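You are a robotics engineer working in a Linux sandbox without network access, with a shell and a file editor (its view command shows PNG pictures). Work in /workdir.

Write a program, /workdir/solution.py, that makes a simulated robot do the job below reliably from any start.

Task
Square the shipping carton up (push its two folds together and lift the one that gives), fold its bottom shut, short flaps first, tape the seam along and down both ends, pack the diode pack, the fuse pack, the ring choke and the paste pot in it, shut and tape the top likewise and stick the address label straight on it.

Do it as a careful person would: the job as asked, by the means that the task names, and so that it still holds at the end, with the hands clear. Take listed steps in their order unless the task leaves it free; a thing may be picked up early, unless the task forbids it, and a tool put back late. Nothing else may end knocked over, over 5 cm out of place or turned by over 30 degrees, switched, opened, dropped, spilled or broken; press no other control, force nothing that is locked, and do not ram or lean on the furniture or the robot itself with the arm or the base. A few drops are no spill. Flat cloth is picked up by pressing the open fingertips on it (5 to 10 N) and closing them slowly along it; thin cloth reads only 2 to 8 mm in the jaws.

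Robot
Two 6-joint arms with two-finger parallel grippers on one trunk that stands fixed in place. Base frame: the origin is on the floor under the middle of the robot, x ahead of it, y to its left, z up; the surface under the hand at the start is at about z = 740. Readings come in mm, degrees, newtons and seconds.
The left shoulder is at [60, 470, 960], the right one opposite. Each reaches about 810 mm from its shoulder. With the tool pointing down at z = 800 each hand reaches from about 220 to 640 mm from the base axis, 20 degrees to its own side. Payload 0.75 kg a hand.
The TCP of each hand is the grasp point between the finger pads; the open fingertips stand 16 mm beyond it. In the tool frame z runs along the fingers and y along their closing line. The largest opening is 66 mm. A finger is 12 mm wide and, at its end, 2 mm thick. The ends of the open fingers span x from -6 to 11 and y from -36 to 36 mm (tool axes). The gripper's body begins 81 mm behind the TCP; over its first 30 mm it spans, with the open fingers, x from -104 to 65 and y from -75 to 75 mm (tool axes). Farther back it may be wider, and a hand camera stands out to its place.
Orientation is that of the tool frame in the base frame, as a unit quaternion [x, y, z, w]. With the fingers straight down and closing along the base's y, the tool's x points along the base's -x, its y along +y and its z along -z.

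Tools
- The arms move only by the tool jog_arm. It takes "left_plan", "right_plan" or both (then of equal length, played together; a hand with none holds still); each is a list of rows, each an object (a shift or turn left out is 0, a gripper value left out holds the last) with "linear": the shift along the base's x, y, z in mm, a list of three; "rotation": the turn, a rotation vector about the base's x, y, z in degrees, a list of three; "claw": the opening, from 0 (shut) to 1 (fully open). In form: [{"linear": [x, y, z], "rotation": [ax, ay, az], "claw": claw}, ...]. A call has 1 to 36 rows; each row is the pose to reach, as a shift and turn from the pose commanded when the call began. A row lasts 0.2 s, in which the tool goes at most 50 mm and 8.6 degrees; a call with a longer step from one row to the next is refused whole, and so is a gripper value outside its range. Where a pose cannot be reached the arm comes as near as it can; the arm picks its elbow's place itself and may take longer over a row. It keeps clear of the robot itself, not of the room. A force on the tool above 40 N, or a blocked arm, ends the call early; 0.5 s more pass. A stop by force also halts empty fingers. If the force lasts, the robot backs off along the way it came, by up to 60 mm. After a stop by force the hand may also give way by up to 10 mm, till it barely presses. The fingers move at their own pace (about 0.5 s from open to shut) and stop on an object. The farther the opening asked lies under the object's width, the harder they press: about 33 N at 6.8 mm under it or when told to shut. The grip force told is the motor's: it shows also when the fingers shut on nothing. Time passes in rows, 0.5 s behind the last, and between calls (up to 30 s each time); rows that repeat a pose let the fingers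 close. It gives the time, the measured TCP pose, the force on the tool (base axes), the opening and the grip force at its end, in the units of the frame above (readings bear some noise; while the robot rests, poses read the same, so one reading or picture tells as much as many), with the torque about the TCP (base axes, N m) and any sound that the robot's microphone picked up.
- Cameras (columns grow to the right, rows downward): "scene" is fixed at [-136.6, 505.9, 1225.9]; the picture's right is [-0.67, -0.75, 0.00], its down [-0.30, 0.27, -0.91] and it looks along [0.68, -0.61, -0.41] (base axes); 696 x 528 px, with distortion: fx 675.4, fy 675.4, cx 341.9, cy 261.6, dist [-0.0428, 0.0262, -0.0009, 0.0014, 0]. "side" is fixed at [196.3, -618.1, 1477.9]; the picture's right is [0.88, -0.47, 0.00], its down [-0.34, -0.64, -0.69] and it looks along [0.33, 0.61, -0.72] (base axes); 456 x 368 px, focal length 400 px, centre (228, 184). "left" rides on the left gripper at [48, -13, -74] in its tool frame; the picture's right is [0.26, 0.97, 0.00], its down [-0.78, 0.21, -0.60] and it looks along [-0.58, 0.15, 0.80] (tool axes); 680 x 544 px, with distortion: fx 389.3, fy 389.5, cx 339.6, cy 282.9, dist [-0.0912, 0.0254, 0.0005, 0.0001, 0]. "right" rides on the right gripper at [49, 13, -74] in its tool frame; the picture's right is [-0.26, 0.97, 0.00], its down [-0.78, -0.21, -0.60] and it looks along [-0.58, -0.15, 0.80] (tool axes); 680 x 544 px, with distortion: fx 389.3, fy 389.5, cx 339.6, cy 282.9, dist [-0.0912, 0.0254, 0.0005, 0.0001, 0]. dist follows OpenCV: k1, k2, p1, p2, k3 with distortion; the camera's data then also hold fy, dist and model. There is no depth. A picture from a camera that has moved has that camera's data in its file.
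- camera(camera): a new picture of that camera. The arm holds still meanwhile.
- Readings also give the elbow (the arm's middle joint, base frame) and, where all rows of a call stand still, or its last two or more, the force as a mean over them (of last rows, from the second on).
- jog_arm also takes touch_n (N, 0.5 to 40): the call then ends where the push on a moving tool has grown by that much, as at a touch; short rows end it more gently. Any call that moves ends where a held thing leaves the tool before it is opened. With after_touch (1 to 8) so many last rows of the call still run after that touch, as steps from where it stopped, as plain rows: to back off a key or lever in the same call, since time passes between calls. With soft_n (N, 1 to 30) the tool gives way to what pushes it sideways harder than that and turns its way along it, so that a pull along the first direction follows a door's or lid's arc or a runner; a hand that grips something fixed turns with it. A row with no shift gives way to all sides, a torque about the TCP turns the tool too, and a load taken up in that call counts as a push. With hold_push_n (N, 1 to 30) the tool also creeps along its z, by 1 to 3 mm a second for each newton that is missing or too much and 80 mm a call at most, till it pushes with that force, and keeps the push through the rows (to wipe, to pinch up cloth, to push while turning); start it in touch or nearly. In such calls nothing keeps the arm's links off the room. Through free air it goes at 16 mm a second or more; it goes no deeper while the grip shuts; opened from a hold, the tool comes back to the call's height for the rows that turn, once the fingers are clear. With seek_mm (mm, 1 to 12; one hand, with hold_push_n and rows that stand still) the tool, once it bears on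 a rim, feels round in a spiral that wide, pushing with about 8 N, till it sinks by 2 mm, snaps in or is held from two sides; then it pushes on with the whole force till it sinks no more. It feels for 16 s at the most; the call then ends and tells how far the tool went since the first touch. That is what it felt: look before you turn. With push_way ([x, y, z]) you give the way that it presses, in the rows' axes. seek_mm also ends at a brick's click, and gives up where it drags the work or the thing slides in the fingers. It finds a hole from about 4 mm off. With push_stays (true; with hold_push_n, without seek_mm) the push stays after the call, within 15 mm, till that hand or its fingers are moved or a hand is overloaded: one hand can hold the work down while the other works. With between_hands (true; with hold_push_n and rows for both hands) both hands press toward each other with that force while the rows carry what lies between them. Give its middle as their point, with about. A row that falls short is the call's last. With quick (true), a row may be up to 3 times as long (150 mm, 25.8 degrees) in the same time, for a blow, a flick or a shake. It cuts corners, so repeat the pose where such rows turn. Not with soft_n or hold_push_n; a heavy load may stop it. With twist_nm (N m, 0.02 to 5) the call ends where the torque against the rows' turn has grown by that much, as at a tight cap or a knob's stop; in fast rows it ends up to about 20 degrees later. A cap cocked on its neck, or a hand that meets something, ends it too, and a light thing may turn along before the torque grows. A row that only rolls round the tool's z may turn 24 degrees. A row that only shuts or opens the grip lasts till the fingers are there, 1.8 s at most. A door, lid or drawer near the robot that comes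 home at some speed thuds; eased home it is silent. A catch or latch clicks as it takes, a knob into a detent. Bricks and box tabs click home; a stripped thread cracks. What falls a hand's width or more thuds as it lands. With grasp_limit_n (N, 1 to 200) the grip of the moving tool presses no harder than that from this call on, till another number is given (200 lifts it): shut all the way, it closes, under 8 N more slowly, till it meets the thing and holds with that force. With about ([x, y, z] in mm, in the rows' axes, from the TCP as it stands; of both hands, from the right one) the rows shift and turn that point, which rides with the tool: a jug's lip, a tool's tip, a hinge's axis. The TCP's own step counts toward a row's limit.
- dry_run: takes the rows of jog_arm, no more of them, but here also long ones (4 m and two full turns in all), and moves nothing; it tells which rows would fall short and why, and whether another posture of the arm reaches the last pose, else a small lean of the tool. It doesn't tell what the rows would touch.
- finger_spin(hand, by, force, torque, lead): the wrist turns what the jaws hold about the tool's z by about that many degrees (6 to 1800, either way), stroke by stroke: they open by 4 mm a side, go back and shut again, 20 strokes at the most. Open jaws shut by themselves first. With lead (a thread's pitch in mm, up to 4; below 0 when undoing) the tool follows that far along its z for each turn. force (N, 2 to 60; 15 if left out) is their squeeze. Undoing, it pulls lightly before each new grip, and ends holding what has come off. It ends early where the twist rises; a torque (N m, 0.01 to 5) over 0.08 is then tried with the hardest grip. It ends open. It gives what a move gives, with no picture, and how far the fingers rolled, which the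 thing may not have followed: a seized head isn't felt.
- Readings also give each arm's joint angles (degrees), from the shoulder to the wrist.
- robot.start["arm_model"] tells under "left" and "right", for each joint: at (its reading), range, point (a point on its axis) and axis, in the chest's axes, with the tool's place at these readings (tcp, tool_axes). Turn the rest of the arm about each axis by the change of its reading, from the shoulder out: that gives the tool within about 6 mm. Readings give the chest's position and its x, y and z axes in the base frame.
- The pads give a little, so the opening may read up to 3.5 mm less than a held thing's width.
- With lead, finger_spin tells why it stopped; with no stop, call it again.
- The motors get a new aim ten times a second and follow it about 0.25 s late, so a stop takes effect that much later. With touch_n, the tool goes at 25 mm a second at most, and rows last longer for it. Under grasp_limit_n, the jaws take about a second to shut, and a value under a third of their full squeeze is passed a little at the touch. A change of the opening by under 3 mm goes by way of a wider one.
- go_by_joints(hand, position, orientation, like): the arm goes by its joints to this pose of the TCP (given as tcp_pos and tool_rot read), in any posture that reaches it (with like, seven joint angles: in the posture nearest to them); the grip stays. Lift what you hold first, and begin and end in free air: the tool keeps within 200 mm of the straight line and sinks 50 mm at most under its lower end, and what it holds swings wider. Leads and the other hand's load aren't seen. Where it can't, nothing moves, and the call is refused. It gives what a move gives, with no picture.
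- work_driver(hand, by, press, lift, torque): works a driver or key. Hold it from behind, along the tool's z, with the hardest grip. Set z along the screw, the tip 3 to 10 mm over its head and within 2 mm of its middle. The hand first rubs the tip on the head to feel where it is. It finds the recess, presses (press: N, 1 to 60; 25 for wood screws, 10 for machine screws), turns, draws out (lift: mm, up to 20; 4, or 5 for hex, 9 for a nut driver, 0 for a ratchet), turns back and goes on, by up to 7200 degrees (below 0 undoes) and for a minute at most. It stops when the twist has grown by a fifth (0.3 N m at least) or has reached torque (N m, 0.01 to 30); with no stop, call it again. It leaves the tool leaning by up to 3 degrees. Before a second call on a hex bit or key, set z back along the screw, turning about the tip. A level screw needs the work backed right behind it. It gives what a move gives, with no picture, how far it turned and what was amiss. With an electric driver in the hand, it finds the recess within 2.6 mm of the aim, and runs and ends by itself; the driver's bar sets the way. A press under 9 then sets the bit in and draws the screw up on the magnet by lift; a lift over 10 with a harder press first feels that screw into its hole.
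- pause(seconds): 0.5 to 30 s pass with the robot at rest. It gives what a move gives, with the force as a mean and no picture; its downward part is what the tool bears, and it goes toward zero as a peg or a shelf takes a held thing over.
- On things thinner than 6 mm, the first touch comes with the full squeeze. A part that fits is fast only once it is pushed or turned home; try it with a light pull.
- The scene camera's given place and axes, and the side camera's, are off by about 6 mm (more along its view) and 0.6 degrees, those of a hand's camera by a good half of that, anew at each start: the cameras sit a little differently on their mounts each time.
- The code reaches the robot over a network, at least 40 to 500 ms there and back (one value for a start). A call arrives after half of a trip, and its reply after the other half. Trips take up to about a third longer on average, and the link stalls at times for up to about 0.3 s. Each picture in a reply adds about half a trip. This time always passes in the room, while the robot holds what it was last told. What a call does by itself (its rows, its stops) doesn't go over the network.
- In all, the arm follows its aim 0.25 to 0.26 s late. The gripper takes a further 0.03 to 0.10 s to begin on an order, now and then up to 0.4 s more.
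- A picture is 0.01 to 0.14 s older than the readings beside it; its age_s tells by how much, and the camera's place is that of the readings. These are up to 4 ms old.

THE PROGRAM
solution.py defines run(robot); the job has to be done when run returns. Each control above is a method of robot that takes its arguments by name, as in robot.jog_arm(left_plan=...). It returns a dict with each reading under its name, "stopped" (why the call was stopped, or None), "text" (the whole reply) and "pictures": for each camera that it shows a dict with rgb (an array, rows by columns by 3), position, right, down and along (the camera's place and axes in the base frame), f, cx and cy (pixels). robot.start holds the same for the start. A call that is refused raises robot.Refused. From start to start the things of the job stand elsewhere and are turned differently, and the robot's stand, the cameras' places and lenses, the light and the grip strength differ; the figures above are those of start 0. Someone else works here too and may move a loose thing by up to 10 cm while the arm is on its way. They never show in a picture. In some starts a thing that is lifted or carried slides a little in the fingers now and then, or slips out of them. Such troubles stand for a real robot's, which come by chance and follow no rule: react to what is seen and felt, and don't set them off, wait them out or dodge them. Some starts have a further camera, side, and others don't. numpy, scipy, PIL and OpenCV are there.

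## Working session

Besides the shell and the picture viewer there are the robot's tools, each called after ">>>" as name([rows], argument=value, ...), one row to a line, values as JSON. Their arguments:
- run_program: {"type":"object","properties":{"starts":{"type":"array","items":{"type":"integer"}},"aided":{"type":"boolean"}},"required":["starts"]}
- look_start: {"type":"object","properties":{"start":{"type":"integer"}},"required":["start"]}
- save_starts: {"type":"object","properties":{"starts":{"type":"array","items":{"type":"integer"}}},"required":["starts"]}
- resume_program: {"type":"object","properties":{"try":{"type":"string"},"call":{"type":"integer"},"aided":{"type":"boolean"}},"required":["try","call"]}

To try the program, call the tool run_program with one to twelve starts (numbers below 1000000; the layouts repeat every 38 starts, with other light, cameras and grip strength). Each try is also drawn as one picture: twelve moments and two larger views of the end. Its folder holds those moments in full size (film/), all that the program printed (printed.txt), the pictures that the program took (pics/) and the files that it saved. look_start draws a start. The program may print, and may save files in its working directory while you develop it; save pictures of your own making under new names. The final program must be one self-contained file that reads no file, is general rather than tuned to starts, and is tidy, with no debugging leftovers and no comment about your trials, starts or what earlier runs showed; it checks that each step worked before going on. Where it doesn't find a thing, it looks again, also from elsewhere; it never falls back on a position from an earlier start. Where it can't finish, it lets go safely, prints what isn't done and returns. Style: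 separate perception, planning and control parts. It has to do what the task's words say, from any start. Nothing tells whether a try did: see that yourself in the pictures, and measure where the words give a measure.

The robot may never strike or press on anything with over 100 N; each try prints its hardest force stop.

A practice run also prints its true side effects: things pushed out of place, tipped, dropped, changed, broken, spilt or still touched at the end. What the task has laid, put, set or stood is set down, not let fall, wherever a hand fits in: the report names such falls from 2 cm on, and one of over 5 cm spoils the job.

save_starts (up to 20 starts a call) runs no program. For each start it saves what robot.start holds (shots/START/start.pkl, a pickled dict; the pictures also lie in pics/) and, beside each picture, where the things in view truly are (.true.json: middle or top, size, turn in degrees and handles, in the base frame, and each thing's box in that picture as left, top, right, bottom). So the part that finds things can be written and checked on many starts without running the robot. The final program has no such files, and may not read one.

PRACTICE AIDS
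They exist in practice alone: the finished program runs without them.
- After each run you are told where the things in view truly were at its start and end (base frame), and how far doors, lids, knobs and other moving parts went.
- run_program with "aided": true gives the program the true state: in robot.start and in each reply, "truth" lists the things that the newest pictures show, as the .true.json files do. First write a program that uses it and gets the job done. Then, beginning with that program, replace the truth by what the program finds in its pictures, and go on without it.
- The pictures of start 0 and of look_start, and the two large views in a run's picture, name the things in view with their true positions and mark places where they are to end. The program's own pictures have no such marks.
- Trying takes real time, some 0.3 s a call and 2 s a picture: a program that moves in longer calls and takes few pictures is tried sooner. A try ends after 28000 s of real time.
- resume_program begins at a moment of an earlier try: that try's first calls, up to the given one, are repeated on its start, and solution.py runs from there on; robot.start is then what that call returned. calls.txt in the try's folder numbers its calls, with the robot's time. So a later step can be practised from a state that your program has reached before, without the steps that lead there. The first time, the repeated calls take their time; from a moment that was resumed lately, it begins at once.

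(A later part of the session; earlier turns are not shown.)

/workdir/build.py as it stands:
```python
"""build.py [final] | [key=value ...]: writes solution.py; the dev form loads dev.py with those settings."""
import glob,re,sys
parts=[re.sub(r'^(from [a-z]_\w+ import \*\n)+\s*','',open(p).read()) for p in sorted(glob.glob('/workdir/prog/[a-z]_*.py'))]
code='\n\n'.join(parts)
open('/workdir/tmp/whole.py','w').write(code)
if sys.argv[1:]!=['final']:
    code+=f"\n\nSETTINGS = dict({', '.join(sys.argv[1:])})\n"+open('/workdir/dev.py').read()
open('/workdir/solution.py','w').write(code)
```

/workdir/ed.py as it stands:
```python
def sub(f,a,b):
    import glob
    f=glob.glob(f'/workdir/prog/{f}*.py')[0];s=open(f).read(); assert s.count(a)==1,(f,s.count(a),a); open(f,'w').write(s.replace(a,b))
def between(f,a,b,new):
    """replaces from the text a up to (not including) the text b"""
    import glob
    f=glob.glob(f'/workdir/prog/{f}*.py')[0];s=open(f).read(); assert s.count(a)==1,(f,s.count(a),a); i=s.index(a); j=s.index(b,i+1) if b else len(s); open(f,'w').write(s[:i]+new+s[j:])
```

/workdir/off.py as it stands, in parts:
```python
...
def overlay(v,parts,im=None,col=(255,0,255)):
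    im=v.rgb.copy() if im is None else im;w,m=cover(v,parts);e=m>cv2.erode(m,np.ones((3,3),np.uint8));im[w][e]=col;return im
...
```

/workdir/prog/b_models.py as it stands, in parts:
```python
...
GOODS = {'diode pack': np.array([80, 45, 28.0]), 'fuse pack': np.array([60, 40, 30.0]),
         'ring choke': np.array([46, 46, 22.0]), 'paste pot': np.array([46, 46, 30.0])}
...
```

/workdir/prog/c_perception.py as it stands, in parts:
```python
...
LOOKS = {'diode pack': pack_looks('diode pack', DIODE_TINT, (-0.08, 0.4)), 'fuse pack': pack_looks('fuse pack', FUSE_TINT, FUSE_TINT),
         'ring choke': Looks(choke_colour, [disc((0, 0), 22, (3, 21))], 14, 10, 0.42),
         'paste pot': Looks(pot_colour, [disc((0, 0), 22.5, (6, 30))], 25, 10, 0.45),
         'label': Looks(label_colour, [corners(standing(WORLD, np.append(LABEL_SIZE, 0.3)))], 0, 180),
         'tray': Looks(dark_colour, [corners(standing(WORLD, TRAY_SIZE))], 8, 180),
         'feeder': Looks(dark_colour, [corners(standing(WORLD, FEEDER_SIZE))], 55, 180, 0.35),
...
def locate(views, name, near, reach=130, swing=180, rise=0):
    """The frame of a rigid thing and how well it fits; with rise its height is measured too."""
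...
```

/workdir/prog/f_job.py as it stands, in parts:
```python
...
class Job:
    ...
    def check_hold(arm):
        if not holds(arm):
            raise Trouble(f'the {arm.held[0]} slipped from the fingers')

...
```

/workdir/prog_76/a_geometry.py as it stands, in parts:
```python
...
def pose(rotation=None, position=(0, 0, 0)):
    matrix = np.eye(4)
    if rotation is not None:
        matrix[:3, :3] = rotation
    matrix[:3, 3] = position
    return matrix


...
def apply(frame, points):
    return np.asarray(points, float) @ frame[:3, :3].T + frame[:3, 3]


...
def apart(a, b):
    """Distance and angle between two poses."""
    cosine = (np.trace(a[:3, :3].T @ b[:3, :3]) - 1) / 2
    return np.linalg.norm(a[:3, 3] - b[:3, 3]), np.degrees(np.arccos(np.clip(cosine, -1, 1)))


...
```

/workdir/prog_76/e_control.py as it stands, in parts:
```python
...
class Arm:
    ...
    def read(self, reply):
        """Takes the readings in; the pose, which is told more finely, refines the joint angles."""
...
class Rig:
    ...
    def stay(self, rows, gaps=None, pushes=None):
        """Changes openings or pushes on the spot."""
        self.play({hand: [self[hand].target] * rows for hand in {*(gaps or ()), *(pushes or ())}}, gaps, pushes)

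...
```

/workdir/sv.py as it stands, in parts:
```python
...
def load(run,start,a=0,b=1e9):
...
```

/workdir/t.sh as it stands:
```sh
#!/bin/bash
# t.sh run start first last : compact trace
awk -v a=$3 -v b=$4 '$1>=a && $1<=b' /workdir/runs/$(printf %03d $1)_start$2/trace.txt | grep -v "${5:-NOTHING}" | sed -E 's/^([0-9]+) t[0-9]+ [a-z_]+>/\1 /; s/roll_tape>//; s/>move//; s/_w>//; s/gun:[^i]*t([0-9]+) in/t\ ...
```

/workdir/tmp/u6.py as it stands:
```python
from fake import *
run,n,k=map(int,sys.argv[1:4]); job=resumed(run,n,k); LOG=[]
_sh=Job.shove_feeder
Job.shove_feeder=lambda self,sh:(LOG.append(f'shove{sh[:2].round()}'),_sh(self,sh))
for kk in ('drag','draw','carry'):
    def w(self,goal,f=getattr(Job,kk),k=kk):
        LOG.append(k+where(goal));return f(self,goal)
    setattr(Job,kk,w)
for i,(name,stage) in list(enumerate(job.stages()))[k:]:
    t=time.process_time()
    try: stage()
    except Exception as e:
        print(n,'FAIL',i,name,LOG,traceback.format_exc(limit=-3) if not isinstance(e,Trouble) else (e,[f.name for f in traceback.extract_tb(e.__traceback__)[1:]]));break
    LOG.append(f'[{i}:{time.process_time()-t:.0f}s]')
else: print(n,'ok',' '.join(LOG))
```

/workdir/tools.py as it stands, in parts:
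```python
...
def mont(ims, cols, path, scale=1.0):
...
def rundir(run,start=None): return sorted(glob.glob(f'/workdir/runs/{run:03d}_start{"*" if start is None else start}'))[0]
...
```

View /workdir/tmp/a.png

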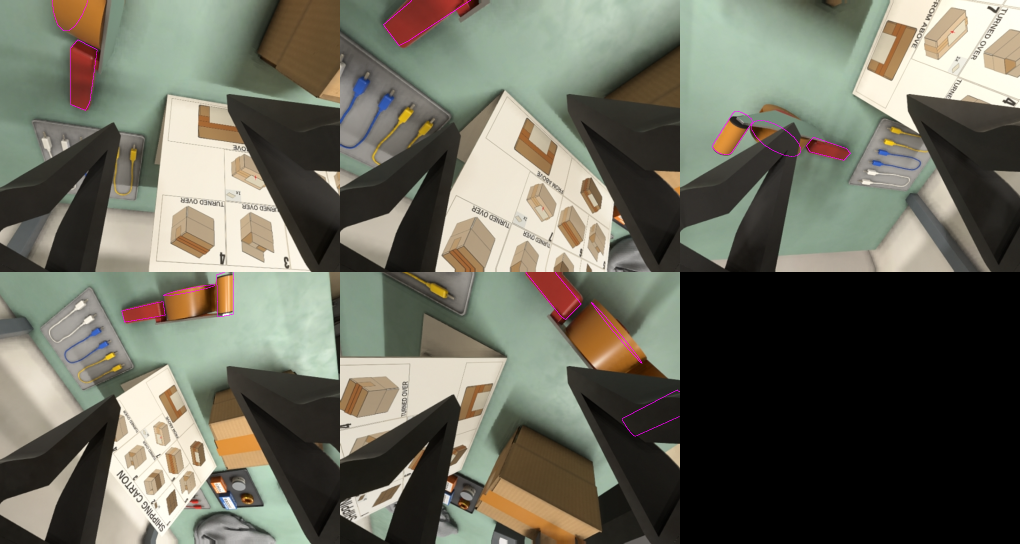

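```bash
cd /workdir && ./py -c "
from ed import *
sub('f_','for side in (-8, 8))','for side in (-12, 12))')"; ./t.sh 76 35 52 68 | cut -c1-200; grep -A1 -E "^62 !!" runs/076_start35/out.txt | cut -c1-400; grep -E "out of reach" runs/076_start32/out.txt | cut -c1-400;  ./t.sh 76 32 124 130 | cut -c1-200; sed -n '/def shove_feeder/,/def bring/p' prog/f_job.py; sed -n '/def find_good/,/def set_aside/p' prog/f_job.py
```

```text
53 shove_feeder>rest>travel |l [328 372 1000] e[2 0 3] F[7 -3 2] g66.1/0 bw=178 rw=2 c[383 -111 742]y-97t0 
54 shove_feeder>approach>travel |r [418 57 779] e[-3 6 1] F[-8 -8 4] g66.1/0 lw=2 c[383 -111 742]y-97t0 
55 shove_feeder>approach |r [415 77 758] e[-1 2 0] F[-10 -10 5] g66.1/0 lw=2 c[383 -111 742]y-97t0 
56 shove_feeder>approach>settle |r [419 73 757] e[3 -1 -1] F[0 1 -1] g66.1/0 lw=2 c[383 -111 742]y-97t0 
57 shove_feeder>approach>settle |r [416 73 755] e[-1 -2 -3] F[10 9 -7] g66.1/0 lw=2 c[383 -111 742]y-97t0 
58 shove_feeder>approach>settle |r [416 74 758] e[-1 0 -1] F[2 0 -6] g66.1/0 lw=2 c[383 -111 742]y-97t0 
59 shove_feeder |r [412 88 762] e[1 0 3] F[-9 -9 4] g66.1/0 lw=2 c[383 -111 742]y-97t0 
60 shove_feeder>stay |r [412 90 762] e[0 2 3] F[5 -10 4] g66.0/0 lw=2 c[383 -111 742]y-97t0 
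61 shove_feeder |r [408 103 763] e[18 -13 4] F[0 -19 3] g66.1/0 lw=2 c[383 -111 742]y-97t0 
62 shove_feeder |r [406 108 758] e[0 0 0] F[6 9 -4] g66.0/0 lw=2 c[383 -111 742]y-97t0 
63 withdraw>stay |r [408 106 757] e[3 -2 -1] F[6 7 -4] g66.0/0 lw=2 c[383 -111 742]y-97t0 
64 withdraw |r [413 69 785] e[2 -5 -2] F[11 12 -8] g66.0/0 lw=2 c[383 -111 742]y-97t0 
65 withdraw>stay |l [326 374 999] e[0 0 0] F[2 0 2] g66.1/0 lw=2 c[383 -111 742]y-97t0 
66 see>see_carton>look>travel |l [296 -18 1000] e[-2 1 -2] F[-6 13 -4] g66.1/0 lw=2 c[383 -111 742]y-97t0 
68 see>see_carton>look>travel |r [239 -317 997] e[1 -2 4] F[5 4 2] g66.0/0 lw=2 c[383 -111 742]y-97t0 
62 !! ['stopped in row 3 (right hand): the arm was blocked (hand on something outside); the commanded pose is now the measured one']
TROUBLE stopped in row 3 (right hand): the arm was blocked (hand on something outside); the commanded pose is now the measured one @ 62 make_room>shove_feeder>move>_t
128 !! ["left hand out of reach, approached as far as the arm can: row 1 (row 1: the arm would meet the robot's body; short by 5.0 mm and 1.0 degrees)"]
TROUBLE out of reach @ 128 overbend>see>see_carton>look>travel>_t
124 move |r [446 -151 838] e[12 -12 9] F[-10 -16 15] g0.0/19 bbf=-14 bw=45 fbf=-2 lbf=20 rw=135 c[462 -139 743]y-92t1 
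126 move |r [418 -340 857] e[1 0 0] F[10 2 -3] g0.0/18 lbf=9 c[462 -135 742]y-93t0 
127 leave |l [324 -67 768] e[0 1 -4] F[4 -9 -8] g0.0/18 |r [415 -356 900] e[0 -1 0] F[0 0 -7] g0.0/19 lbf=9 c[462 -135 742]y-93t0 
128 see>see_carton>look>travel |l [318 -71 769] e[0 0 0] F[-1 4 -3] g65.8/0 lbf=9 c[462 -135 742]y-93t0 
129 withdraw>stay |r [416 -358 901] e[0 -1 0] F[0 0 -6] g0.0/19 lbf=9 c[462 -135 742]y-93t0 
130 withdraw>stay |l [318 -71 769] e[0 0 0] F[-1 2 -4] g65.8/0 lbf=9 c[462 -135 742]y-93t0 
    def shove_feeder(self, shift):
        rig, scene = self.rig, self.scene
        plan = plan_shove(scene, shift)
        if plan.score < 0:
            raise Trouble('the label feeder is out of reach')
        (hand, tool), = plan.tools.items()
        self.rest(OTHER[hand])
        self.approach(plan.poses(0, 15), {hand: FULL_GAP}, 30, check=False)
        rig.move(step=5, **{hand: tool(0, 0)})
        rig.stay(3, pushes={hand: FEEDER_DRAG * unit(shift)})
        parts = int(np.linalg.norm(shift) / 50) + 1
        for part in range(parts):
            rig.move(step=8, **{hand: tool((part + 1) / parts, 0)})
            if apart(rig[hand].tool, rig[hand].goal)[0] > 35:
                raise Trouble('the label feeder does not slide')
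            scene.shift_feeder(shift / parts)
        rig.move(step=8, pushes={hand: NO_PUSH}, **{hand: tool(1, 25)})
        self.leave(hand, back=30)
        self.rest('right')
        self.find_feeder()

    def make_room(self):
        """Slides the label feeder aside if it stands in the left hand's way."""
        if self.tries:
            self.find_feeder()
        shift = room_shift(self.scene)
        if shift is not None:
            self.feeder_home = self.scene.feeder if self.feeder_home is None else self.feeder_home
            self.shove_feeder(shift)

    def restore_feeder(self):
        scene, home = self.scene, self.feeder_home
        if home is not None:
            self.find_feeder()
            self.bring(functools.partial(yielding_scores, home=home), grid((400, 460, 520), (-170, -230), (0, -45)))
            for tolerated in (15, 28, 32, 36, 38):
                if apart(scene.feeder, home)[0] > tolerated:
                    self.shove_feeder(next_shift(scene.feeder, home))
            distance, angle = apart(scene.feeder, home)
            if distance > 42 or angle > 27:
                raise Trouble('the label feeder is not back in its place')
        self.rest(*HANDS)

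    # ---- Moving the carton

    def bring(self, scores, seeds):
    def find_good(self, hand, name):
        """Looks for the good where it was, on the tray or on the bench."""
        scene = self.scene
        frame = scene.goods[name]
        for reach in (125, 30):
            frame[2, 3] = scene.floor_at(frame[:3, 3])
            frame, _ = self.eyes.find(name, frame, (hand,), reach, distance=240, wanted=1)
            if scene.floor_at(frame[:3, 3]) == frame[2, 3]:
                break
        scene.goods[name] = frame

    def take(self, hand, name, grips):
        rig, scene = self.rig, self.scene
        plan, grip = plan_taking(scene, hand, name, scene.goods[name], grips)
        if plan.score < GRAZING:
            raise Trouble(f'the {name} is out of reach')
        tool = plan.tools[hand]
        rig.travel(hand, backed(tool(0), 55), taking_gap(name), hold=2)
        if self.wary:
            self.eyes.confirm(hand, name, scene.goods[name])
        rig.settle(hand)
        rig.move(step=10, hold=1, **{hand: tool(0)})
        rig.settle(hand)
        self.close(hand, name, grip)
        rig.move(step=12, **{hand: tool(50)})
        self.check_hold(rig[hand])

    def set_aside(self, hand):
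```

```bash
cd /workdir && cat > tmp/v3.py <<'E'
import re,sys
from sv import *
from c_perception import *
ims=[]
run=int(sys.argv[1])
for s in map(int,sys.argv[2:]):
    for m in re.finditer(r'the ([a-z ]+) is not where it was seen @ (\d+)',open(rundir(run,s)+'/out.txt').read()):
        name,n=m.group(1),int(m.group(2))
        if name not in GOODS: print(s,name,n); continue
        V=load(run,s,n-6,n); v=V[-1]; fr=v.scene.goods[name]
        f,q=locate([v],name,fr,0)
        T=[[np.round(t.get('middle',t.get('top'))[:2]) for t in w.truth if name.split()[0] in t['name']] for w in V[-2:]]
        print(s,name,n,round(q,2),(f-fr)[:2,3].round(),T)
        im=v.rgb.copy(); overlay(v,[apply(fr,p) for p in LOOKS[name].parts],im); ims.append(tag(im,f'{s} {n}'))
mont(ims[:8],4,'tmp/a.png',.4)
E
./py tmp/v3.py 76 32 33 35 36 51 54
```

```text
Traceback (most recent call last):
  File "/workdir/tmp/v3.py", line 12, in <module>
    T=[[np.round(t.get('middle',t.get('top'))[:2]) for t in w.truth if name.split()[0] in t['name']] for w in V[-2:]]
                                                                                          ~^^^^^^^^
TypeError: string indices must be integers, not 'str'
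```

View /workdir/tmp/a.png

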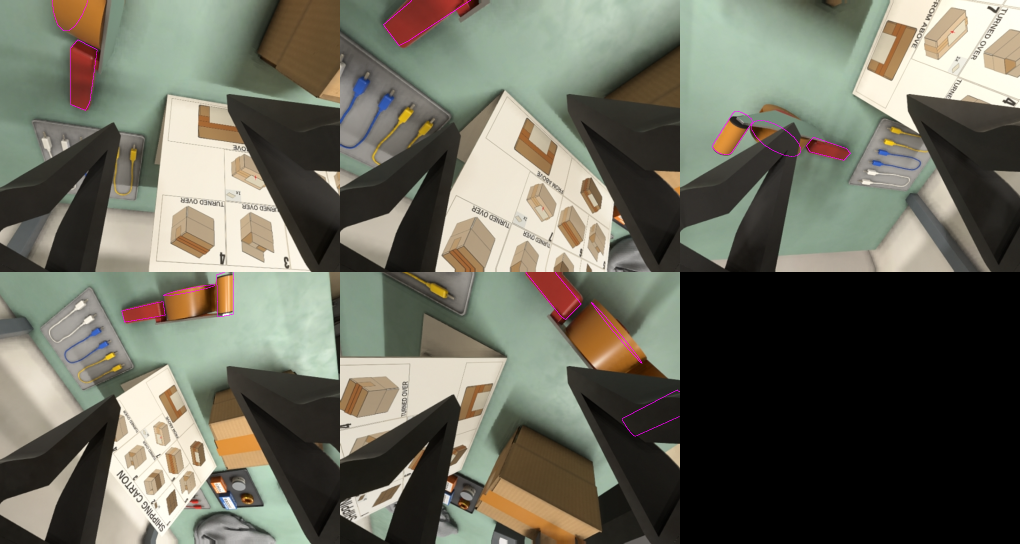

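```bash
cd /workdir && sed -i "s/^        T=.*/        T=[[str(t)[:40] for k,t in w.truth.items() if name.split()[-1 if 'pack' not in name else 0] in k] for w in V[-2:]]/" tmp/v3.py && ./py tmp/v3.py 76 32 33 35 36 51 54
```

```text
32 diode pack 444 0.82 [46. 43.] [["{'name': 'diode pack', 'centre': [396.0,"], ["{'name': 'diode pack', 'centre': [442.0,"]]
33 ring choke 480 0.82 [ 84. -20.] [["{'name': 'ring choke', 'centre': [532.0,"], ["{'name': 'ring choke', 'centre': [617.0,"]]
35 fuse pack 435 0.02 [29. 11.] [["{'name': 'fuse pack', 'centre': [631.0, "], ["{'name': 'fuse pack', 'centre': [628.0, "]]
35 fuse pack 447 0.83 [-9. 10.] [["{'name': 'fuse pack', 'centre': [628.0, "], ["{'name': 'fuse pack', 'centre': [628.0, "]]
36 fuse pack 935 0.69 [-62.  59.] [["{'name': 'fuse pack', 'centre': [403.0, "], ["{'name': 'fuse pack', 'centre': [341.0, "]]
36 paste pot 1015 0.11 [-5. 11.] [["{'name': 'paste pot', 'centre': [295.0, "], ["{'name': 'paste pot', 'centre': [295.0, "]]
36 paste pot 1026 0.12 [-8. 10.] [["{'name': 'paste pot', 'centre': [295.0, "], ["{'name': 'paste pot', 'centre': [295.0, "]]
51 paste pot 582 -1.0 [ 66. 105.] [["{'name': 'paste pot', 'centre': [346.0, "], ["{'name': 'paste pot', 'centre': [339.0, "]]
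54 diode pack 395 0.86 [ 32. -83.] [["{'name': 'diode pack', 'centre': [344.0,"], ["{'name': 'diode pack', 'centre': [373.0,"]]
```

View /workdir/tmp/a.png

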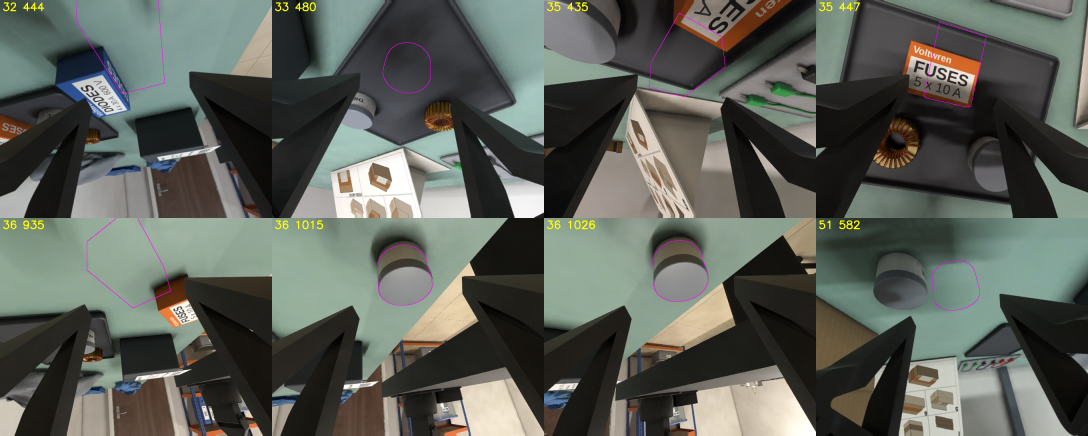

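```bash
cd /workdir && ./py -c "
from ed import *
sub('f_','''        if quality < 0.6 * LOOKS[name].good_fit or np.linalg.norm(apply(found, LOOKS[name].centre) - apply(frame, LOOKS[name].centre)) > 9:
''','''        distance, angle = apart(*(place @ pose(None, LOOKS[name].centre) for place in (found, frame)))
        if quality < 0.6 * LOOKS[name].good_fit or distance > 9 or angle > 15:
''')"; grep -n -B2 -A3 "patch" dev.py; cat > patch.py <<'E'
import os as _os
_S=int(_os.getcwd().split('start')[-1]) if 'start' in _os.getcwd() else 0
_when={77:'return_gun',79:'stand_gun',81:'return_gun',85:'stand_gun'}.get(_S)
_hang=Job.hang_gun; _n={'k':0}
def _hang2(self,*way):
    import sys as _sys
    _hang(self,*way)
    if _when and _sys._getframe(1).f_code.co_name==_when and self.taped and self.scene.carton.top<self.scene.table+120 and not _n['k']:
        _n['k']=1; print('INJECTED DROP')
        self.rig.stay(4,gaps={'right':44}); self.rig.stay(4,gaps={'right':0})
        self.check_hold(self.rig['right'])
Job.hang_gun=_hang2
E
python build.py && timeout 500 ./py tmp/u6.py 76 31 8 2>&1 | tail -5
```

```text
74-    setattr(Job,_k,_w)
75-TRIES=SETTINGS.get('tries',TRIES)
76:if os.path.exists('/workdir/patch.py'): exec(open('/workdir/patch.py').read())
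77-def run(robot):
78-    global SPY, JOB
79-    sys.stdout=open('out.txt','w',buffering=1); SPY=Spy(robot); JOB=job=Job(SPY); first=0; states={}; t0=time.time()
  File "/workdir/tmp/whole.py", line 2738, in find_gun
    scene.gun, _ = self.eyes.find('gun', scene.gun, ('right',), wanted=1, others=resting_guns(scene.gun, scene.table) if handled else (), **how)
                   ~~~~~~~~~~~~~~^^^^^^^^^^^^^^^^^^^^^^^^^^^^^^^^^^^^^^^^^^^^^^^^^^^^^^^^^^^^^^^^^^^^^^^^^^^^^^^^^^^^^^^^^^^^^^^^^^^^^^^^^^^^^^^
TypeError: make.<locals>.find() got an unexpected keyword argument 'others'
```

```bash
cd /workdir && grep -rn "def find(" tmp/*.py *.py | grep -v whole | grep -v solution | cut -c1-200
```

```text
tmp/keep.py:1931:    def find(self, name, near, hands, reach=130, swing=180, rise=0, distance=340, wanted=2, views=()):
fake.py:43:    def find(self,name,near,hands,reach=130,swing=180,rise=0,distance=340,wanted=2,side=0):
```

```bash
cd /workdir && sed -i '43s/side=0)/side=0,others=())/' fake.py && timeout 500 ./py tmp/u6.py 76 31 8 2>&1 | tail -5; grep -n "gun_home" prog/f_job.py | head -3; cp -r prog prog_77
```

```text
31 ok [8:2s] carry(411,-165,0) carry(407,-165,-180) [9:4s] draw(460,-172,0) [10:2s] [11:1s] [12:1s] [13:1s] draw(454,-120,-60) [14:3s] draw(432,-182,-5) [15:2s] [16:2s] carry(406,-130,-25) [17:6s] [18:0s]
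98:        self.gun_home = self.feeder_home = None
185:            if self.gun_home is not None:
553:        scene, handled = self.scene, self.gun_home is not None
```

>>> run_program(starts=[76,77,78,79,80,81,83,84,85,86,87,113], aided=true)

```text
start 76: the program ran to its end; ended at 2177 s after 802 calls; force stops 0; side effects: none; picture: runs/077_start76/film.png
truly, at the start (base frame, mm): shipping carton middle [476.0, -103.0, 742.0], turned -80.0 degrees; diode pack middle [593.0, 246.0, 759.0], turned -83.0 degrees; shipping carton inside top [437.0, -110.0, 813.0], turned -80.0 degrees; fuse pack middle [604.0, 150.0, 760.0], turned -83.0 degrees; ring choke middle [517.0, 240.0, 756.0], turned -83.0 degrees; paste pot middle [528.0, 146.0, 760.0], turned -83.0 degrees; address label middle [344.0, 214.0, 815.0], turned -93.0 degrees; label feeder middle [370.0, 213.0, 777.0], turned -93.0 degrees; goods tray middle [560.0, 200.0, 746.0], turned -83.0 degrees; shipping carton left bottom flap middle [395.0, -87.0, 748.0], turned to 0.0 degrees (shut 90.0, open 0.0); shipping carton front bottom flap middle [396.0, -117.0, 742.0], turned to 0.0 degrees (shut 90.0, open 0.0); shipping carton left wall middle [471.0, -74.0, 748.0], turned to 2.0 degrees (shut 90.0, open 0.0); shipping carton left top flap middle [548.0, -61.0, 748.0], turned to 0.0 degrees (shut 90.0, open 0.0); shipping carton back bottom flap middle [419.0, -255.0, 751.0], turned to 0.0 degrees (shut 90.0, open 0.0); shipping carton front top flap middle [556.0, -90.0, 742.0], turned to 0.0 degrees (shut 90.0, open 0.0); shipping carton right bottom flap middle [428.0, -284.0, 744.0], turned to -0.0 degrees (shut 90.0, open 0.0)
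truly, at the end (base frame, mm): shipping carton middle [395.0, -206.0, 787.0], turned 152.0 degrees; diode pack middle [460.0, -127.0, 760.0], turned -115.0 degrees; shipping carton inside top [429.0, -142.0, 748.0], turned 152.0 degrees; fuse pack middle [413.0, -91.0, 762.0], turned 63.0 degrees; ring choke middle [422.0, -189.0, 757.0], turned 177.0 degrees; paste pot middle [373.0, -162.0, 762.0], turned 158.0 degrees; address label middle [436.0, -120.0, 835.0], turned -116.0 degrees; label feeder middle [371.0, 212.0, 777.0], turned -93.0 degrees; shipping carton front top flap middle [412.0, -174.0, 833.0], turned to 90.2 degrees (shut 90.0, open 0.0); red tape gun middle [468.0, -467.0, 769.0], turned 15.0 degrees; shipping carton left top flap middle [484.0, -173.0, 829.0], turned to 89.9 degrees (shut 90.0, open 0.0); shipping carton right top flap middle [368.0, -109.0, 829.0], turned to 89.9 degrees (shut 90.0, open 0.0); shipping carton back top flap middle [440.0, -107.0, 833.0], turned to 90.2 degrees (shut 90.0, open 0.0); shipping carton front bottom flap middle [412.0, -174.0, 742.0], turned to 90.0 degrees (shut 90.0, open 0.0); shipping carton left wall middle [516.0, -188.0, 787.0], turned to 87.3 degrees (shut 90.0, open 0.0); shipping carton right wall middle [336.0, -94.0, 787.0], turned to 87.3 degrees (shut 90.0, open 0.0)
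truly, parts that move: shipping carton left bottom flap turns from 90 (shut) to 0 (open) degrees: 0 at the start, 0 to 125.5 on the way, 89.7 at the end; shipping carton front bottom flap turns from 90 (shut) to 0 (open) degrees: 0 at the start, -0.5 to 90.4 on the way, 90 at the end; shipping carton left wall turns from 90 (shut) to 0 (open) degrees: 2 at the start, 2 to 135 on the way, 87.3 at the end; shipping carton left top flap turns from 90 (shut) to 0 (open) degrees: 0 at the start, 0 to 126.3 on the way, 89.9 at the end; shipping carton back bottom flap turns from 90 (shut) to 0 (open) degrees: 0 at the start, -1.1 to 90.6 on the way, 90 at the end; shipping carton front top flap turns from 90 (shut) to 0 (open) degrees: 0 at the start, -1.9 to 90.4 on the way, 90.2 at the end; shipping carton right bottom flap turns from 90 (shut) to 0 (open) degrees: -0 at the start, -0 to 125.8 on the way, 89.7 at the end; shipping carton right wall turns from 90 (shut) to 0 (open) degrees: 2 at the start, 2 to 135 on the way, 87.3 at the end

start 77: the program ran to its end; ended at 1915 s after 901 calls; force stops 0; side effects: none; picture: runs/077_start77/film.png
truly, at the start (base frame, mm): shipping carton middle [465.0, -10.0, 742.0], turned -76.0 degrees; diode pack middle [597.0, 307.0, 759.0], turned -83.0 degrees; shipping carton inside top [426.0, -19.0, 813.0], turned -76.0 degrees; fuse pack middle [609.0, 211.0, 760.0], turned -83.0 degrees; ring choke middle [521.0, 300.0, 756.0], turned -83.0 degrees; paste pot middle [533.0, 206.0, 760.0], turned -83.0 degrees; address label middle [331.0, 207.0, 815.0], turned -91.0 degrees; shipping carton left bottom flap middle [383.0, 1.0, 748.0], turned to 0.0 degrees (shut 90.0, open 0.0); shipping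 carton front bottom flap middle [386.0, -29.0, 742.0], turned to 0.0 degrees (shut 90.0, open 0.0); label feeder middle [357.0, 206.0, 777.0], turned -91.0 degrees; shipping carton back bottom flap middle [419.0, -165.0, 751.0], turned to 0.0 degrees (shut 90.0, open 0.0); goods tray middle [564.0, 260.0, 746.0], turned -83.0 degrees; shipping carton left wall middle [458.0, 20.0, 748.0], turned to 2.0 degrees (shut 90.0, open 0.0); shipping carton right bottom flap middle [430.0, -193.0, 744.0], turned to -0.0 degrees (shut 90.0, open 0.0); shipping carton back wall middle [498.0, -145.0, 751.0], turned to 178.0 degrees (shut 90.0, open 0.0); shipping carton right wall middle [505.0, -175.0, 744.0], turned to 2.0 degrees (shut 90.0, open 0.0)
truly, at the end (base frame, mm): shipping carton middle [410.0, -190.0, 787.0], turned 162.0 degrees; diode pack middle [459.0, -102.0, 760.0], turned -106.0 degrees; shipping carton inside top [432.0, -122.0, 748.0], turned 162.0 degrees; fuse pack middle [406.0, -78.0, 762.0], turned -109.0 degrees; ring choke middle [433.0, -172.0, 757.0], turned 165.0 degrees; paste pot middle [380.0, -152.0, 762.0], turned 148.0 degrees; address label middle [435.0, -98.0, 835.0], turned -106.0 degrees; label feeder middle [357.0, 206.0, 777.0], turned -91.0 degrees; shipping carton front top flap middle [421.0, -156.0, 833.0], turned to 90.1 degrees (shut 90.0, open 0.0); shipping carton right top flap middle [367.0, -99.0, 829.0], turned to 89.8 degrees (shut 90.0, open 0.0); red tape gun middle [530.0, -421.0, 769.0], turned -8.0 degrees; shipping carton left top flap middle [492.0, -143.0, 829.0], turned to 89.8 degrees (shut 90.0, open 0.0); shipping carton back top flap middle [437.0, -86.0, 833.0], turned to 90.1 degrees (shut 90.0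, open 0.0); shipping carton front bottom flap middle [421.0, -156.0, 742.0], turned to 90.0 degrees (shut 90.0, open 0.0); shipping carton right wall middle [332.0, -89.0, 787.0], turned to 87.3 degrees (shut 90.0, open 0.0); goods tray middle [560.0, 259.0, 746.0], turned -82.0 degrees
truly, parts that move: shipping carton left bottom flap turns from 90 (shut) to 0 (open) degrees: 0 at the start, 0 to 118.3 on the way, 89.7 at the end; shipping carton front bottom flap turns from 90 (shut) to 0 (open) degrees: 0 at the start, -2.3 to 90.4 on the way, 90 at the end; shipping carton back bottom flap turns from 90 (shut) to 0 (open) degrees: 0 at the start, -2.7 to 90.5 on the way, 90 at the end; shipping carton left wall turns from 90 (shut) to 0 (open) degrees: 2 at the start, 2 to 135 on the way, 87.3 at the end; shipping carton right bottom flap turns from 90 (shut) to 0 (open) degrees: -0 at the start, -1.1 to 125.4 on the way, 89.7 at the end; shipping carton back wall turns from 90 (shut) to 0 (open) degrees: 178 at the start, 45 to 178 on the way, 92.7 at the end; shipping carton right wall turns from 90 (shut) to 0 (open) degrees: 2 at the start, 2 to 135 on the way, 87.3 at the end; shipping carton right top flap turns from 90 (shut) to 0 (open) degrees: -0 at the start, -0 to 118.3 on the way, 89.8 at the end

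start 78: the program ran to its end; ended at 1842 s after 829 calls; force stops 0; side effects: none; picture: runs/077_start78/film.png
truly, at the start (base frame, mm): shipping carton middle [407.0, -47.0, 742.0], turned -84.0 degrees; diode pack middle [514.0, 213.0, 759.0], turned 87.0 degrees; shipping carton inside top [367.0, -52.0, 813.0], turned -84.0 degrees; fuse pack middle [519.0, 310.0, 760.0], turned 87.0 degrees; ring choke middle [590.0, 207.0, 756.0], turned 87.0 degrees; paste pot middle [594.0, 302.0, 760.0], turned 87.0 degrees; address label middle [341.0, 186.0, 815.0], turned -99.0 degrees; label feeder middle [366.0, 182.0, 777.0], turned -99.0 degrees; shipping carton left bottom flap middle [326.0, -26.0, 748.0], turned to 0.0 degrees (shut 90.0, open 0.0); shipping carton front bottom flap middle [326.0, -56.0, 742.0], turned to 0.0 degrees (shut 90.0, open 0.0); shipping carton left wall middle [403.0, -17.0, 748.0], turned to 2.0 degrees (shut 90.0, open 0.0); shipping carton back bottom flap middle [341.0, -195.0, 751.0], turned to 0.0 degrees (shut 90.0, open 0.0); goods tray middle [554.0, 253.0, 746.0], turned 87.0 degrees; shipping carton left top flap middle [480.0, -9.0, 748.0], turned to 0.0 degrees (shut 90.0, open 0.0); shipping carton back wall middle [422.0, -186.0, 751.0], turned to 178.0 degrees (shut 90.0, open 0.0); shipping carton right bottom flap middle [349.0, -225.0, 744.0], turned to -0.0 degrees (shut 90.0, open 0.0)
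truly, at the end (base frame, mm): shipping carton middle [404.0, -200.0, 787.0], turned 156.0 degrees; diode pack middle [465.0, -117.0, 760.0], turned -114.0 degrees; shipping carton inside top [434.0, -135.0, 748.0], turned 156.0 degrees; fuse pack middle [411.0, -88.0, 762.0], turned -123.0 degrees; ring choke middle [430.0, -183.0, 757.0], turned -39.0 degrees; paste pot middle [379.0, -157.0, 762.0], turned -53.0 degrees; address label middle [442.0, -114.0, 835.0], turned -113.0 degrees; shipping carton front top flap middle [419.0, -167.0, 833.0], turned to 90.2 degrees (shut 90.0, open 0.0); label feeder middle [367.0, 183.0, 777.0], turned -99.0 degrees; red tape gun middle [499.0, -413.0, 769.0], turned 3.0 degrees; shipping carton left top flap middle [490.0, -162.0, 829.0], turned to 89.9 degrees (shut 90.0, open 0.0); shipping carton right top flap middle [371.0, -105.0, 829.0], turned to 89.9 degrees (shut 90.0, open 0.0); shipping carton back top flap middle [443.0, -99.0, 833.0], turned to 90.2 degrees (shut 90.0, open 0.0); shipping carton front bottom flap middle [419.0, -167.0, 742.0], turned to 90.0 degrees (shut 90.0, open 0.0); shipping carton left wall middle [523.0, -175.0, 787.0], turned to 87.3 degrees (shut 90.0, open 0.0); shipping carton right wall middle [338.0, -91.0, 787.0], turned to 87.3 degrees (shut 90.0, open 0.0)
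truly, parts that move: shipping carton left bottom flap turns from 90 (shut) to 0 (open) degrees: 0 at the start, 0 to 118.1 on the way, 89.7 at the end; shipping carton front bottom flap turns from 90 (shut) to 0 (open) degrees: 0 at the start, -4 to 90.4 on the way, 90 at the end; shipping carton left wall turns from 90 (shut) to 0 (open) degrees: 2 at the start, 2 to 135 on the way, 87.3 at the end; shipping carton back bottom flap turns from 90 (shut) to 0 (open) degrees: 0 at the start, -10.6 to 90.5 on the way, 90 at the end; shipping carton left top flap turns from 90 (shut) to 0 (open) degrees: 0 at the start, -0.2 to 131.6 on the way, 89.9 at the end; shipping carton back wall turns from 90 (shut) to 0 (open) degrees: 178 at the start, 45 to 178 on the way, 92.7 at the end; shipping carton right bottom flap turns from 90 (shut) to 0 (open) degrees: -0 at the start, -0.1 to 126.1 on the way, 89.7 at the end; shipping carton right wall turns from 90 (shut) to 0 (open) degrees: 2 at the start, 2 to 135 on the way, 87.3 at the end

start 79: the program ran to its end; ended at 2212 s after 870 calls; force stops 0; side effects: none; picture: runs/077_start79/film.png
truly, at the start (base frame, mm): shipping carton middle [477.0, -161.0, 742.0], turned -126.0 degrees; diode pack middle [688.0, 153.0, 759.0], turned 179.0 degrees; shipping carton inside top [445.0, -137.0, 813.0], turned -126.0 degrees; fuse pack middle [591.0, 155.0, 760.0], turned 179.0 degrees; ring choke middle [692.0, 229.0, 756.0], turned 179.0 degrees; paste pot middle [597.0, 231.0, 760.0], turned 179.0 degrees; address label middle [358.0, 162.0, 815.0], turned -108.0 degrees; shipping carton back bottom flap middle [328.0, -225.0, 751.0], turned to 0.0 degrees (shut 90.0, open 0.0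); shipping carton front bottom flap middle [411.0, -112.0, 742.0], turned to 0.0 degrees (shut 90.0, open 0.0); shipping carton left bottom flap middle [432.0, -90.0, 748.0], turned to 0.0 degrees (shut 90.0, open 0.0); shipping carton back wall middle [394.0, -273.0, 751.0], turned to 178.0 degrees (shut 90.0, open 0.0); shipping carton left wall middle [495.0, -136.0, 748.0], turned to 2.0 degrees (shut 90.0, open 0.0); shipping carton back top flap middle [459.0, -321.0, 751.0], turned to 0.0 degrees (shut 90.0, open 0.0); shipping carton left top flap middle [557.0, -182.0, 748.0], turned to 0.0 degrees (shut 90.0, open 0.0); shipping carton front top flap middle [542.0, -209.0, 742.0], turned to 0.0 degrees (shut 90.0, open 0.0); label feeder middle [383.0, 153.0, 777.0], turned -108.0 degrees
truly, at the end (base frame, mm): shipping carton middle [405.0, -178.0, 787.0], turned 154.0 degrees; diode pack middle [467.0, -95.0, 760.0], turned -114.0 degrees; shipping carton inside top [436.0, -113.0, 748.0], turned 154.0 degrees; fuse pack middle [416.0, -61.0, 762.0], turned 68.0 degrees; ring choke middle [433.0, -160.0, 757.0], turned 35.0 degrees; paste pot middle [380.0, -135.0, 762.0], turned 58.0 degrees; address label middle [444.0, -93.0, 835.0], turned -114.0 degrees; shipping carton front top flap middle [420.0, -146.0, 833.0], turned to 90.1 degrees (shut 90.0, open 0.0); label feeder middle [386.0, 159.0, 777.0], turned -109.0 degrees; red tape gun middle [477.0, -524.0, 769.0], turned -15.0 degrees; shipping carton left top flap middle [492.0, -142.0, 829.0], turned to 89.8 degrees (shut 90.0, open 0.0); shipping carton right top flap middle [374.0, -81.0, 829.0], turned to 89.8 degrees (shut 90.0, open 0.0); shipping carton back top flap middle [446.0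, -78.0, 833.0], turned to 90.1 degrees (shut 90.0, open 0.0); shipping carton front bottom flap middle [420.0, -146.0, 742.0], turned to 90.0 degrees (shut 90.0, open 0.0); shipping carton left wall middle [525.0, -156.0, 787.0], turned to 87.3 degrees (shut 90.0, open 0.0); shipping carton right wall middle [342.0, -67.0, 787.0], turned to 87.3 degrees (shut 90.0, open 0.0)
truly, parts that move: shipping carton back bottom flap turns from 90 (shut) to 0 (open) degrees: 0 at the start, -3.9 to 90.5 on the way, 90 at the end; shipping carton front bottom flap turns from 90 (shut) to 0 (open) degrees: 0 at the start, -3.3 to 90.4 on the way, 90 at the end; shipping carton left bottom flap turns from 90 (shut) to 0 (open) degrees: 0 at the start, 0 to 118.5 on the way, 89.7 at the end; shipping carton back wall turns from 90 (shut) to 0 (open) degrees: 178 at the start, 45 to 178 on the way, 92.7 at the end; shipping carton left wall turns from 90 (shut) to 0 (open) degrees: 2 at the start, 2 to 135 on the way, 87.3 at the end; shipping carton back top flap turns from 90 (shut) to 0 (open) degrees: 0 at the start, -1.7 to 90.3 on the way, 90.1 at the end; shipping carton left top flap turns from 90 (shut) to 0 (open) degrees: 0 at the start, 0 to 126.9 on the way, 89.8 at the end; shipping carton front top flap turns from 90 (shut) to 0 (open) degrees: 0 at the start, -8.4 to 90.4 on the way, 90.1 at the end

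start 80: the program ran to its end; ended at 1956 s after 828 calls; force stops 0; side effects: none; picture: runs/077_start80/film.png
truly, at the start (base frame, mm): shipping carton middle [447.0, -115.0, 742.0], turned -86.0 degrees; diode pack middle [558.0, 207.0, 759.0], turned -90.0 degrees; shipping carton inside top [408.0, -118.0, 813.0], turned -86.0 degrees; fuse pack middle [558.0, 110.0, 760.0], turned -90.0 degrees; ring choke middle [482.0, 210.0, 756.0], turned -90.0 degrees; paste pot middle [482.0, 115.0, 760.0], turned -90.0 degrees; address label middle [323.0, 167.0, 815.0], turned -84.0 degrees; label feeder middle [348.0, 170.0, 777.0], turned -84.0 degrees; shipping carton left bottom flap middle [368.0, -90.0, 748.0], turned to 0.0 degrees (shut 90.0, open 0.0); shipping carton front bottom flap middle [366.0, -121.0, 742.0], turned to 0.0 degrees (shut 90.0, open 0.0); shipping carton back bottom flap middle [375.0, -260.0, 751.0], turned to 0.0 degrees (shut 90.0, open 0.0); shipping carton left wall middle [445.0, -85.0, 748.0], turned to 2.0 degrees (shut 90.0, open 0.0); shipping carton right bottom flap middle [381.0, -290.0, 744.0], turned to -0.0 degrees (shut 90.0, open 0.0); shipping carton back wall middle [457.0, -255.0, 751.0], turned to 178.0 degrees (shut 90.0, open 0.0); shipping carton right wall middle [459.0, -285.0, 744.0], turned to 2.0 degrees (shut 90.0, open 0.0); shipping carton left top flap middle [523.0, -80.0, 748.0], turned to 0.0 degrees (shut 90.0, open 0.0)
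truly, at the end (base frame, mm): shipping carton middle [399.0, -198.0, 787.0], turned 157.0 degrees; diode pack middle [456.0, -117.0, 760.0], turned 69.0 degrees; shipping carton inside top [428.0, -132.0, 748.0], turned 157.0 degrees; fuse pack middle [406.0, -87.0, 762.0], turned -113.0 degrees; ring choke middle [427.0, -181.0, 757.0], turned -117.0 degrees; paste pot middle [375.0, -158.0, 762.0], turned -160.0 degrees; address label middle [431.0, -112.0, 835.0], turned -112.0 degrees; shipping carton front top flap middle [414.0, -165.0, 833.0], turned to 90.1 degrees (shut 90.0, open 0.0); label feeder middle [362.0, 169.0, 777.0], turned -85.0 degrees; shipping carton left top flap middle [485.0, -158.0, 829.0], turned to 89.9 degrees (shut 90.0, open 0.0); shipping carton right top flap middle [365.0, -103.0, 829.0], turned to 89.9 degrees (shut 90.0, open 0.0); red tape gun middle [438.0, -534.0, 769.0], turned -19.0 degrees; shipping carton back top flap middle [436.0, -96.0, 833.0], turned to 90.2 degrees (shut 90.0, open 0.0); shipping carton front bottom flap middle [414.0, -165.0, 742.0], turned to 90.0 degrees (shut 90.0, open 0.0); shipping carton left wall middle [519.0, -171.0, 787.0], turned to 87.3 degrees (shut 90.0, open 0.0); shipping carton right wall middle [332.0, -90.0, 787.0], turned to 87.3 degrees (shut 90.0, open 0.0)
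truly, parts that move: shipping carton left bottom flap turns from 90 (shut) to 0 (open) degrees: 0 at the start, -0.2 to 117.7 on the way, 89.7 at the end; shipping carton front bottom flap turns from 90 (shut) to 0 (open) degrees: 0 at the start, -3.5 to 90.4 on the way, 90 at the end; shipping carton back bottom flap turns from 90 (shut) to 0 (open) degrees: 0 at the start, -5.7 to 90.5 on the way, 90 at the end; shipping carton left wall turns from 90 (shut) to 0 (open) degrees: 2 at the start, 2 to 92.1 on the way, 87.3 at the end; shipping carton right bottom flap turns from 90 (shut) to 0 (open) degrees: -0 at the start, -0.2 to 126.1 on the way, 89.7 at the end; shipping carton back wall turns from 90 (shut) to 0 (open) degrees: 178 at the start, 45 to 178 on the way, 92.7 at the end; shipping carton right wall turns from 90 (shut) to 0 (open) degrees: 2 at the start, 2 to 135 on the way, 87.3 at the end; shipping carton left top flap turns from 90 (shut) to 0 (open) degrees: 0 at the start, 0 to 131.6 on the way, 89.9 at the end

start 81: the program ran to its end; ended at 334 s after 138 calls; force stops 0; side effects: none; picture: runs/077_start81/film.png
truly, at the start (base frame, mm): shipping carton middle [502.0, -166.0, 742.0], turned -112.0 degrees; diode pack middle [647.0, 193.0, 759.0], turned -86.0 degrees; shipping carton inside top [465.0, -151.0, 813.0], turned -112.0 degrees; fuse pack middle [653.0, 96.0, 760.0], turned -86.0 degrees; ring choke middle [571.0, 191.0, 756.0], turned -86.0 degrees; paste pot middle [577.0, 96.0, 760.0], turned -86.0 degrees; address label middle [392.0, 87.0, 815.0], turned -84.0 degrees; label feeder middle [418.0, 90.0, 777.0], turned -84.0 degrees; shipping carton left bottom flap middle [441.0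, -109.0, 748.0], turned to 0.0 degrees (shut 90.0, open 0.0); shipping carton front bottom flap middle [426.0, -135.0, 742.0], turned to 0.0 degrees (shut 90.0, open 0.0); shipping carton back bottom flap middle [373.0, -265.0, 751.0], turned to 0.0 degrees (shut 90.0, open 0.0); shipping carton left wall middle [513.0, -138.0, 748.0], turned to 2.0 degrees (shut 90.0, open 0.0); shipping carton right bottom flap middle [366.0, -294.0, 744.0], turned to -0.0 degrees (shut 90.0, open 0.0); shipping carton back wall middle [449.0, -296.0, 751.0], turned to 178.0 degrees (shut 90.0, open 0.0); goods tray middle [611.0, 149.0, 746.0], turned -86.0 degrees; shipping carton right wall middle [437.0, -324.0, 744.0], turned to 2.0 degrees (shut 90.0, open 0.0)
truly, at the end (base frame, mm): shipping carton middle [502.0, -166.0, 742.0], turned -112.0 degrees; diode pack middle [647.0, 193.0, 759.0], turned -86.0 degrees; shipping carton inside top [465.0, -151.0, 813.0], turned -112.0 degrees; fuse pack middle [653.0, 96.0, 760.0], turned -86.0 degrees; ring choke middle [571.0, 191.0, 756.0], turned -86.0 degrees; paste pot middle [577.0, 96.0, 760.0], turned -86.0 degrees; address label middle [392.0, 87.0, 815.0], turned -84.0 degrees; shipping carton right bottom flap middle [366.0, -294.0, 744.0], turned to -0.0 degrees (shut 90.0, open 0.0); shipping carton back bottom flap middle [373.0, -265.0, 751.0], turned to 0.0 degrees (shut 90.0, open 0.0); shipping carton right wall middle [437.0, -324.0, 744.0], turned to 2.0 degrees (shut 90.0, open 0.0); shipping carton back wall middle [449.0, -296.0, 751.0], turned to 178.0 degrees (shut 90.0, open 0.0); shipping carton right top flap middle [509.0, -353.0, 744.0], turned to -0.0 degrees (shut 90.0, open 0.0); shipping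 carton back top flap middle [524.0, -326.0, 751.0], turned to 0.0 degrees (shut 90.0, open 0.0); shipping carton front bottom flap middle [426.0, -135.0, 742.0], turned to 0.0 degrees (shut 90.0, open 0.0); label feeder middle [418.0, 90.0, 777.0], turned -84.0 degrees; red tape gun middle [547.0, -527.0, 769.0], turned -10.0 degrees
truly, parts that move: shipping carton left bottom flap turns from 90 (shut) to 0 (open) degrees: 0 at the start, 0 to 0 on the way, 0 at the end; shipping carton front bottom flap turns from 90 (shut) to 0 (open) degrees: 0 at the start, 0 to 0 on the way, 0 at the end; shipping carton back bottom flap turns from 90 (shut) to 0 (open) degrees: 0 at the start, 0 to 0 on the way, 0 at the end; shipping carton left wall turns from 90 (shut) to 0 (open) degrees: 2 at the start, 2 to 2 on the way, 2 at the end; shipping carton right bottom flap turns from 90 (shut) to 0 (open) degrees: -0 at the start, -0 to -0 on the way, -0 at the end; shipping carton back wall turns from 90 (shut) to 0 (open) degrees: 178 at the start, 178 to 178 on the way, 178 at the end; shipping carton right wall turns from 90 (shut) to 0 (open) degrees: 2 at the start, 2 to 2 on the way, 2 at the end; shipping carton right top flap turns from 90 (shut) to 0 (open) degrees: -0 at the start, -0 to -0 on the way, -0 at the end

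start 83: the program ran to its end; ended at 1798 s after 771 calls; force stops 0; side effects: none; picture: runs/077_start83/film.png
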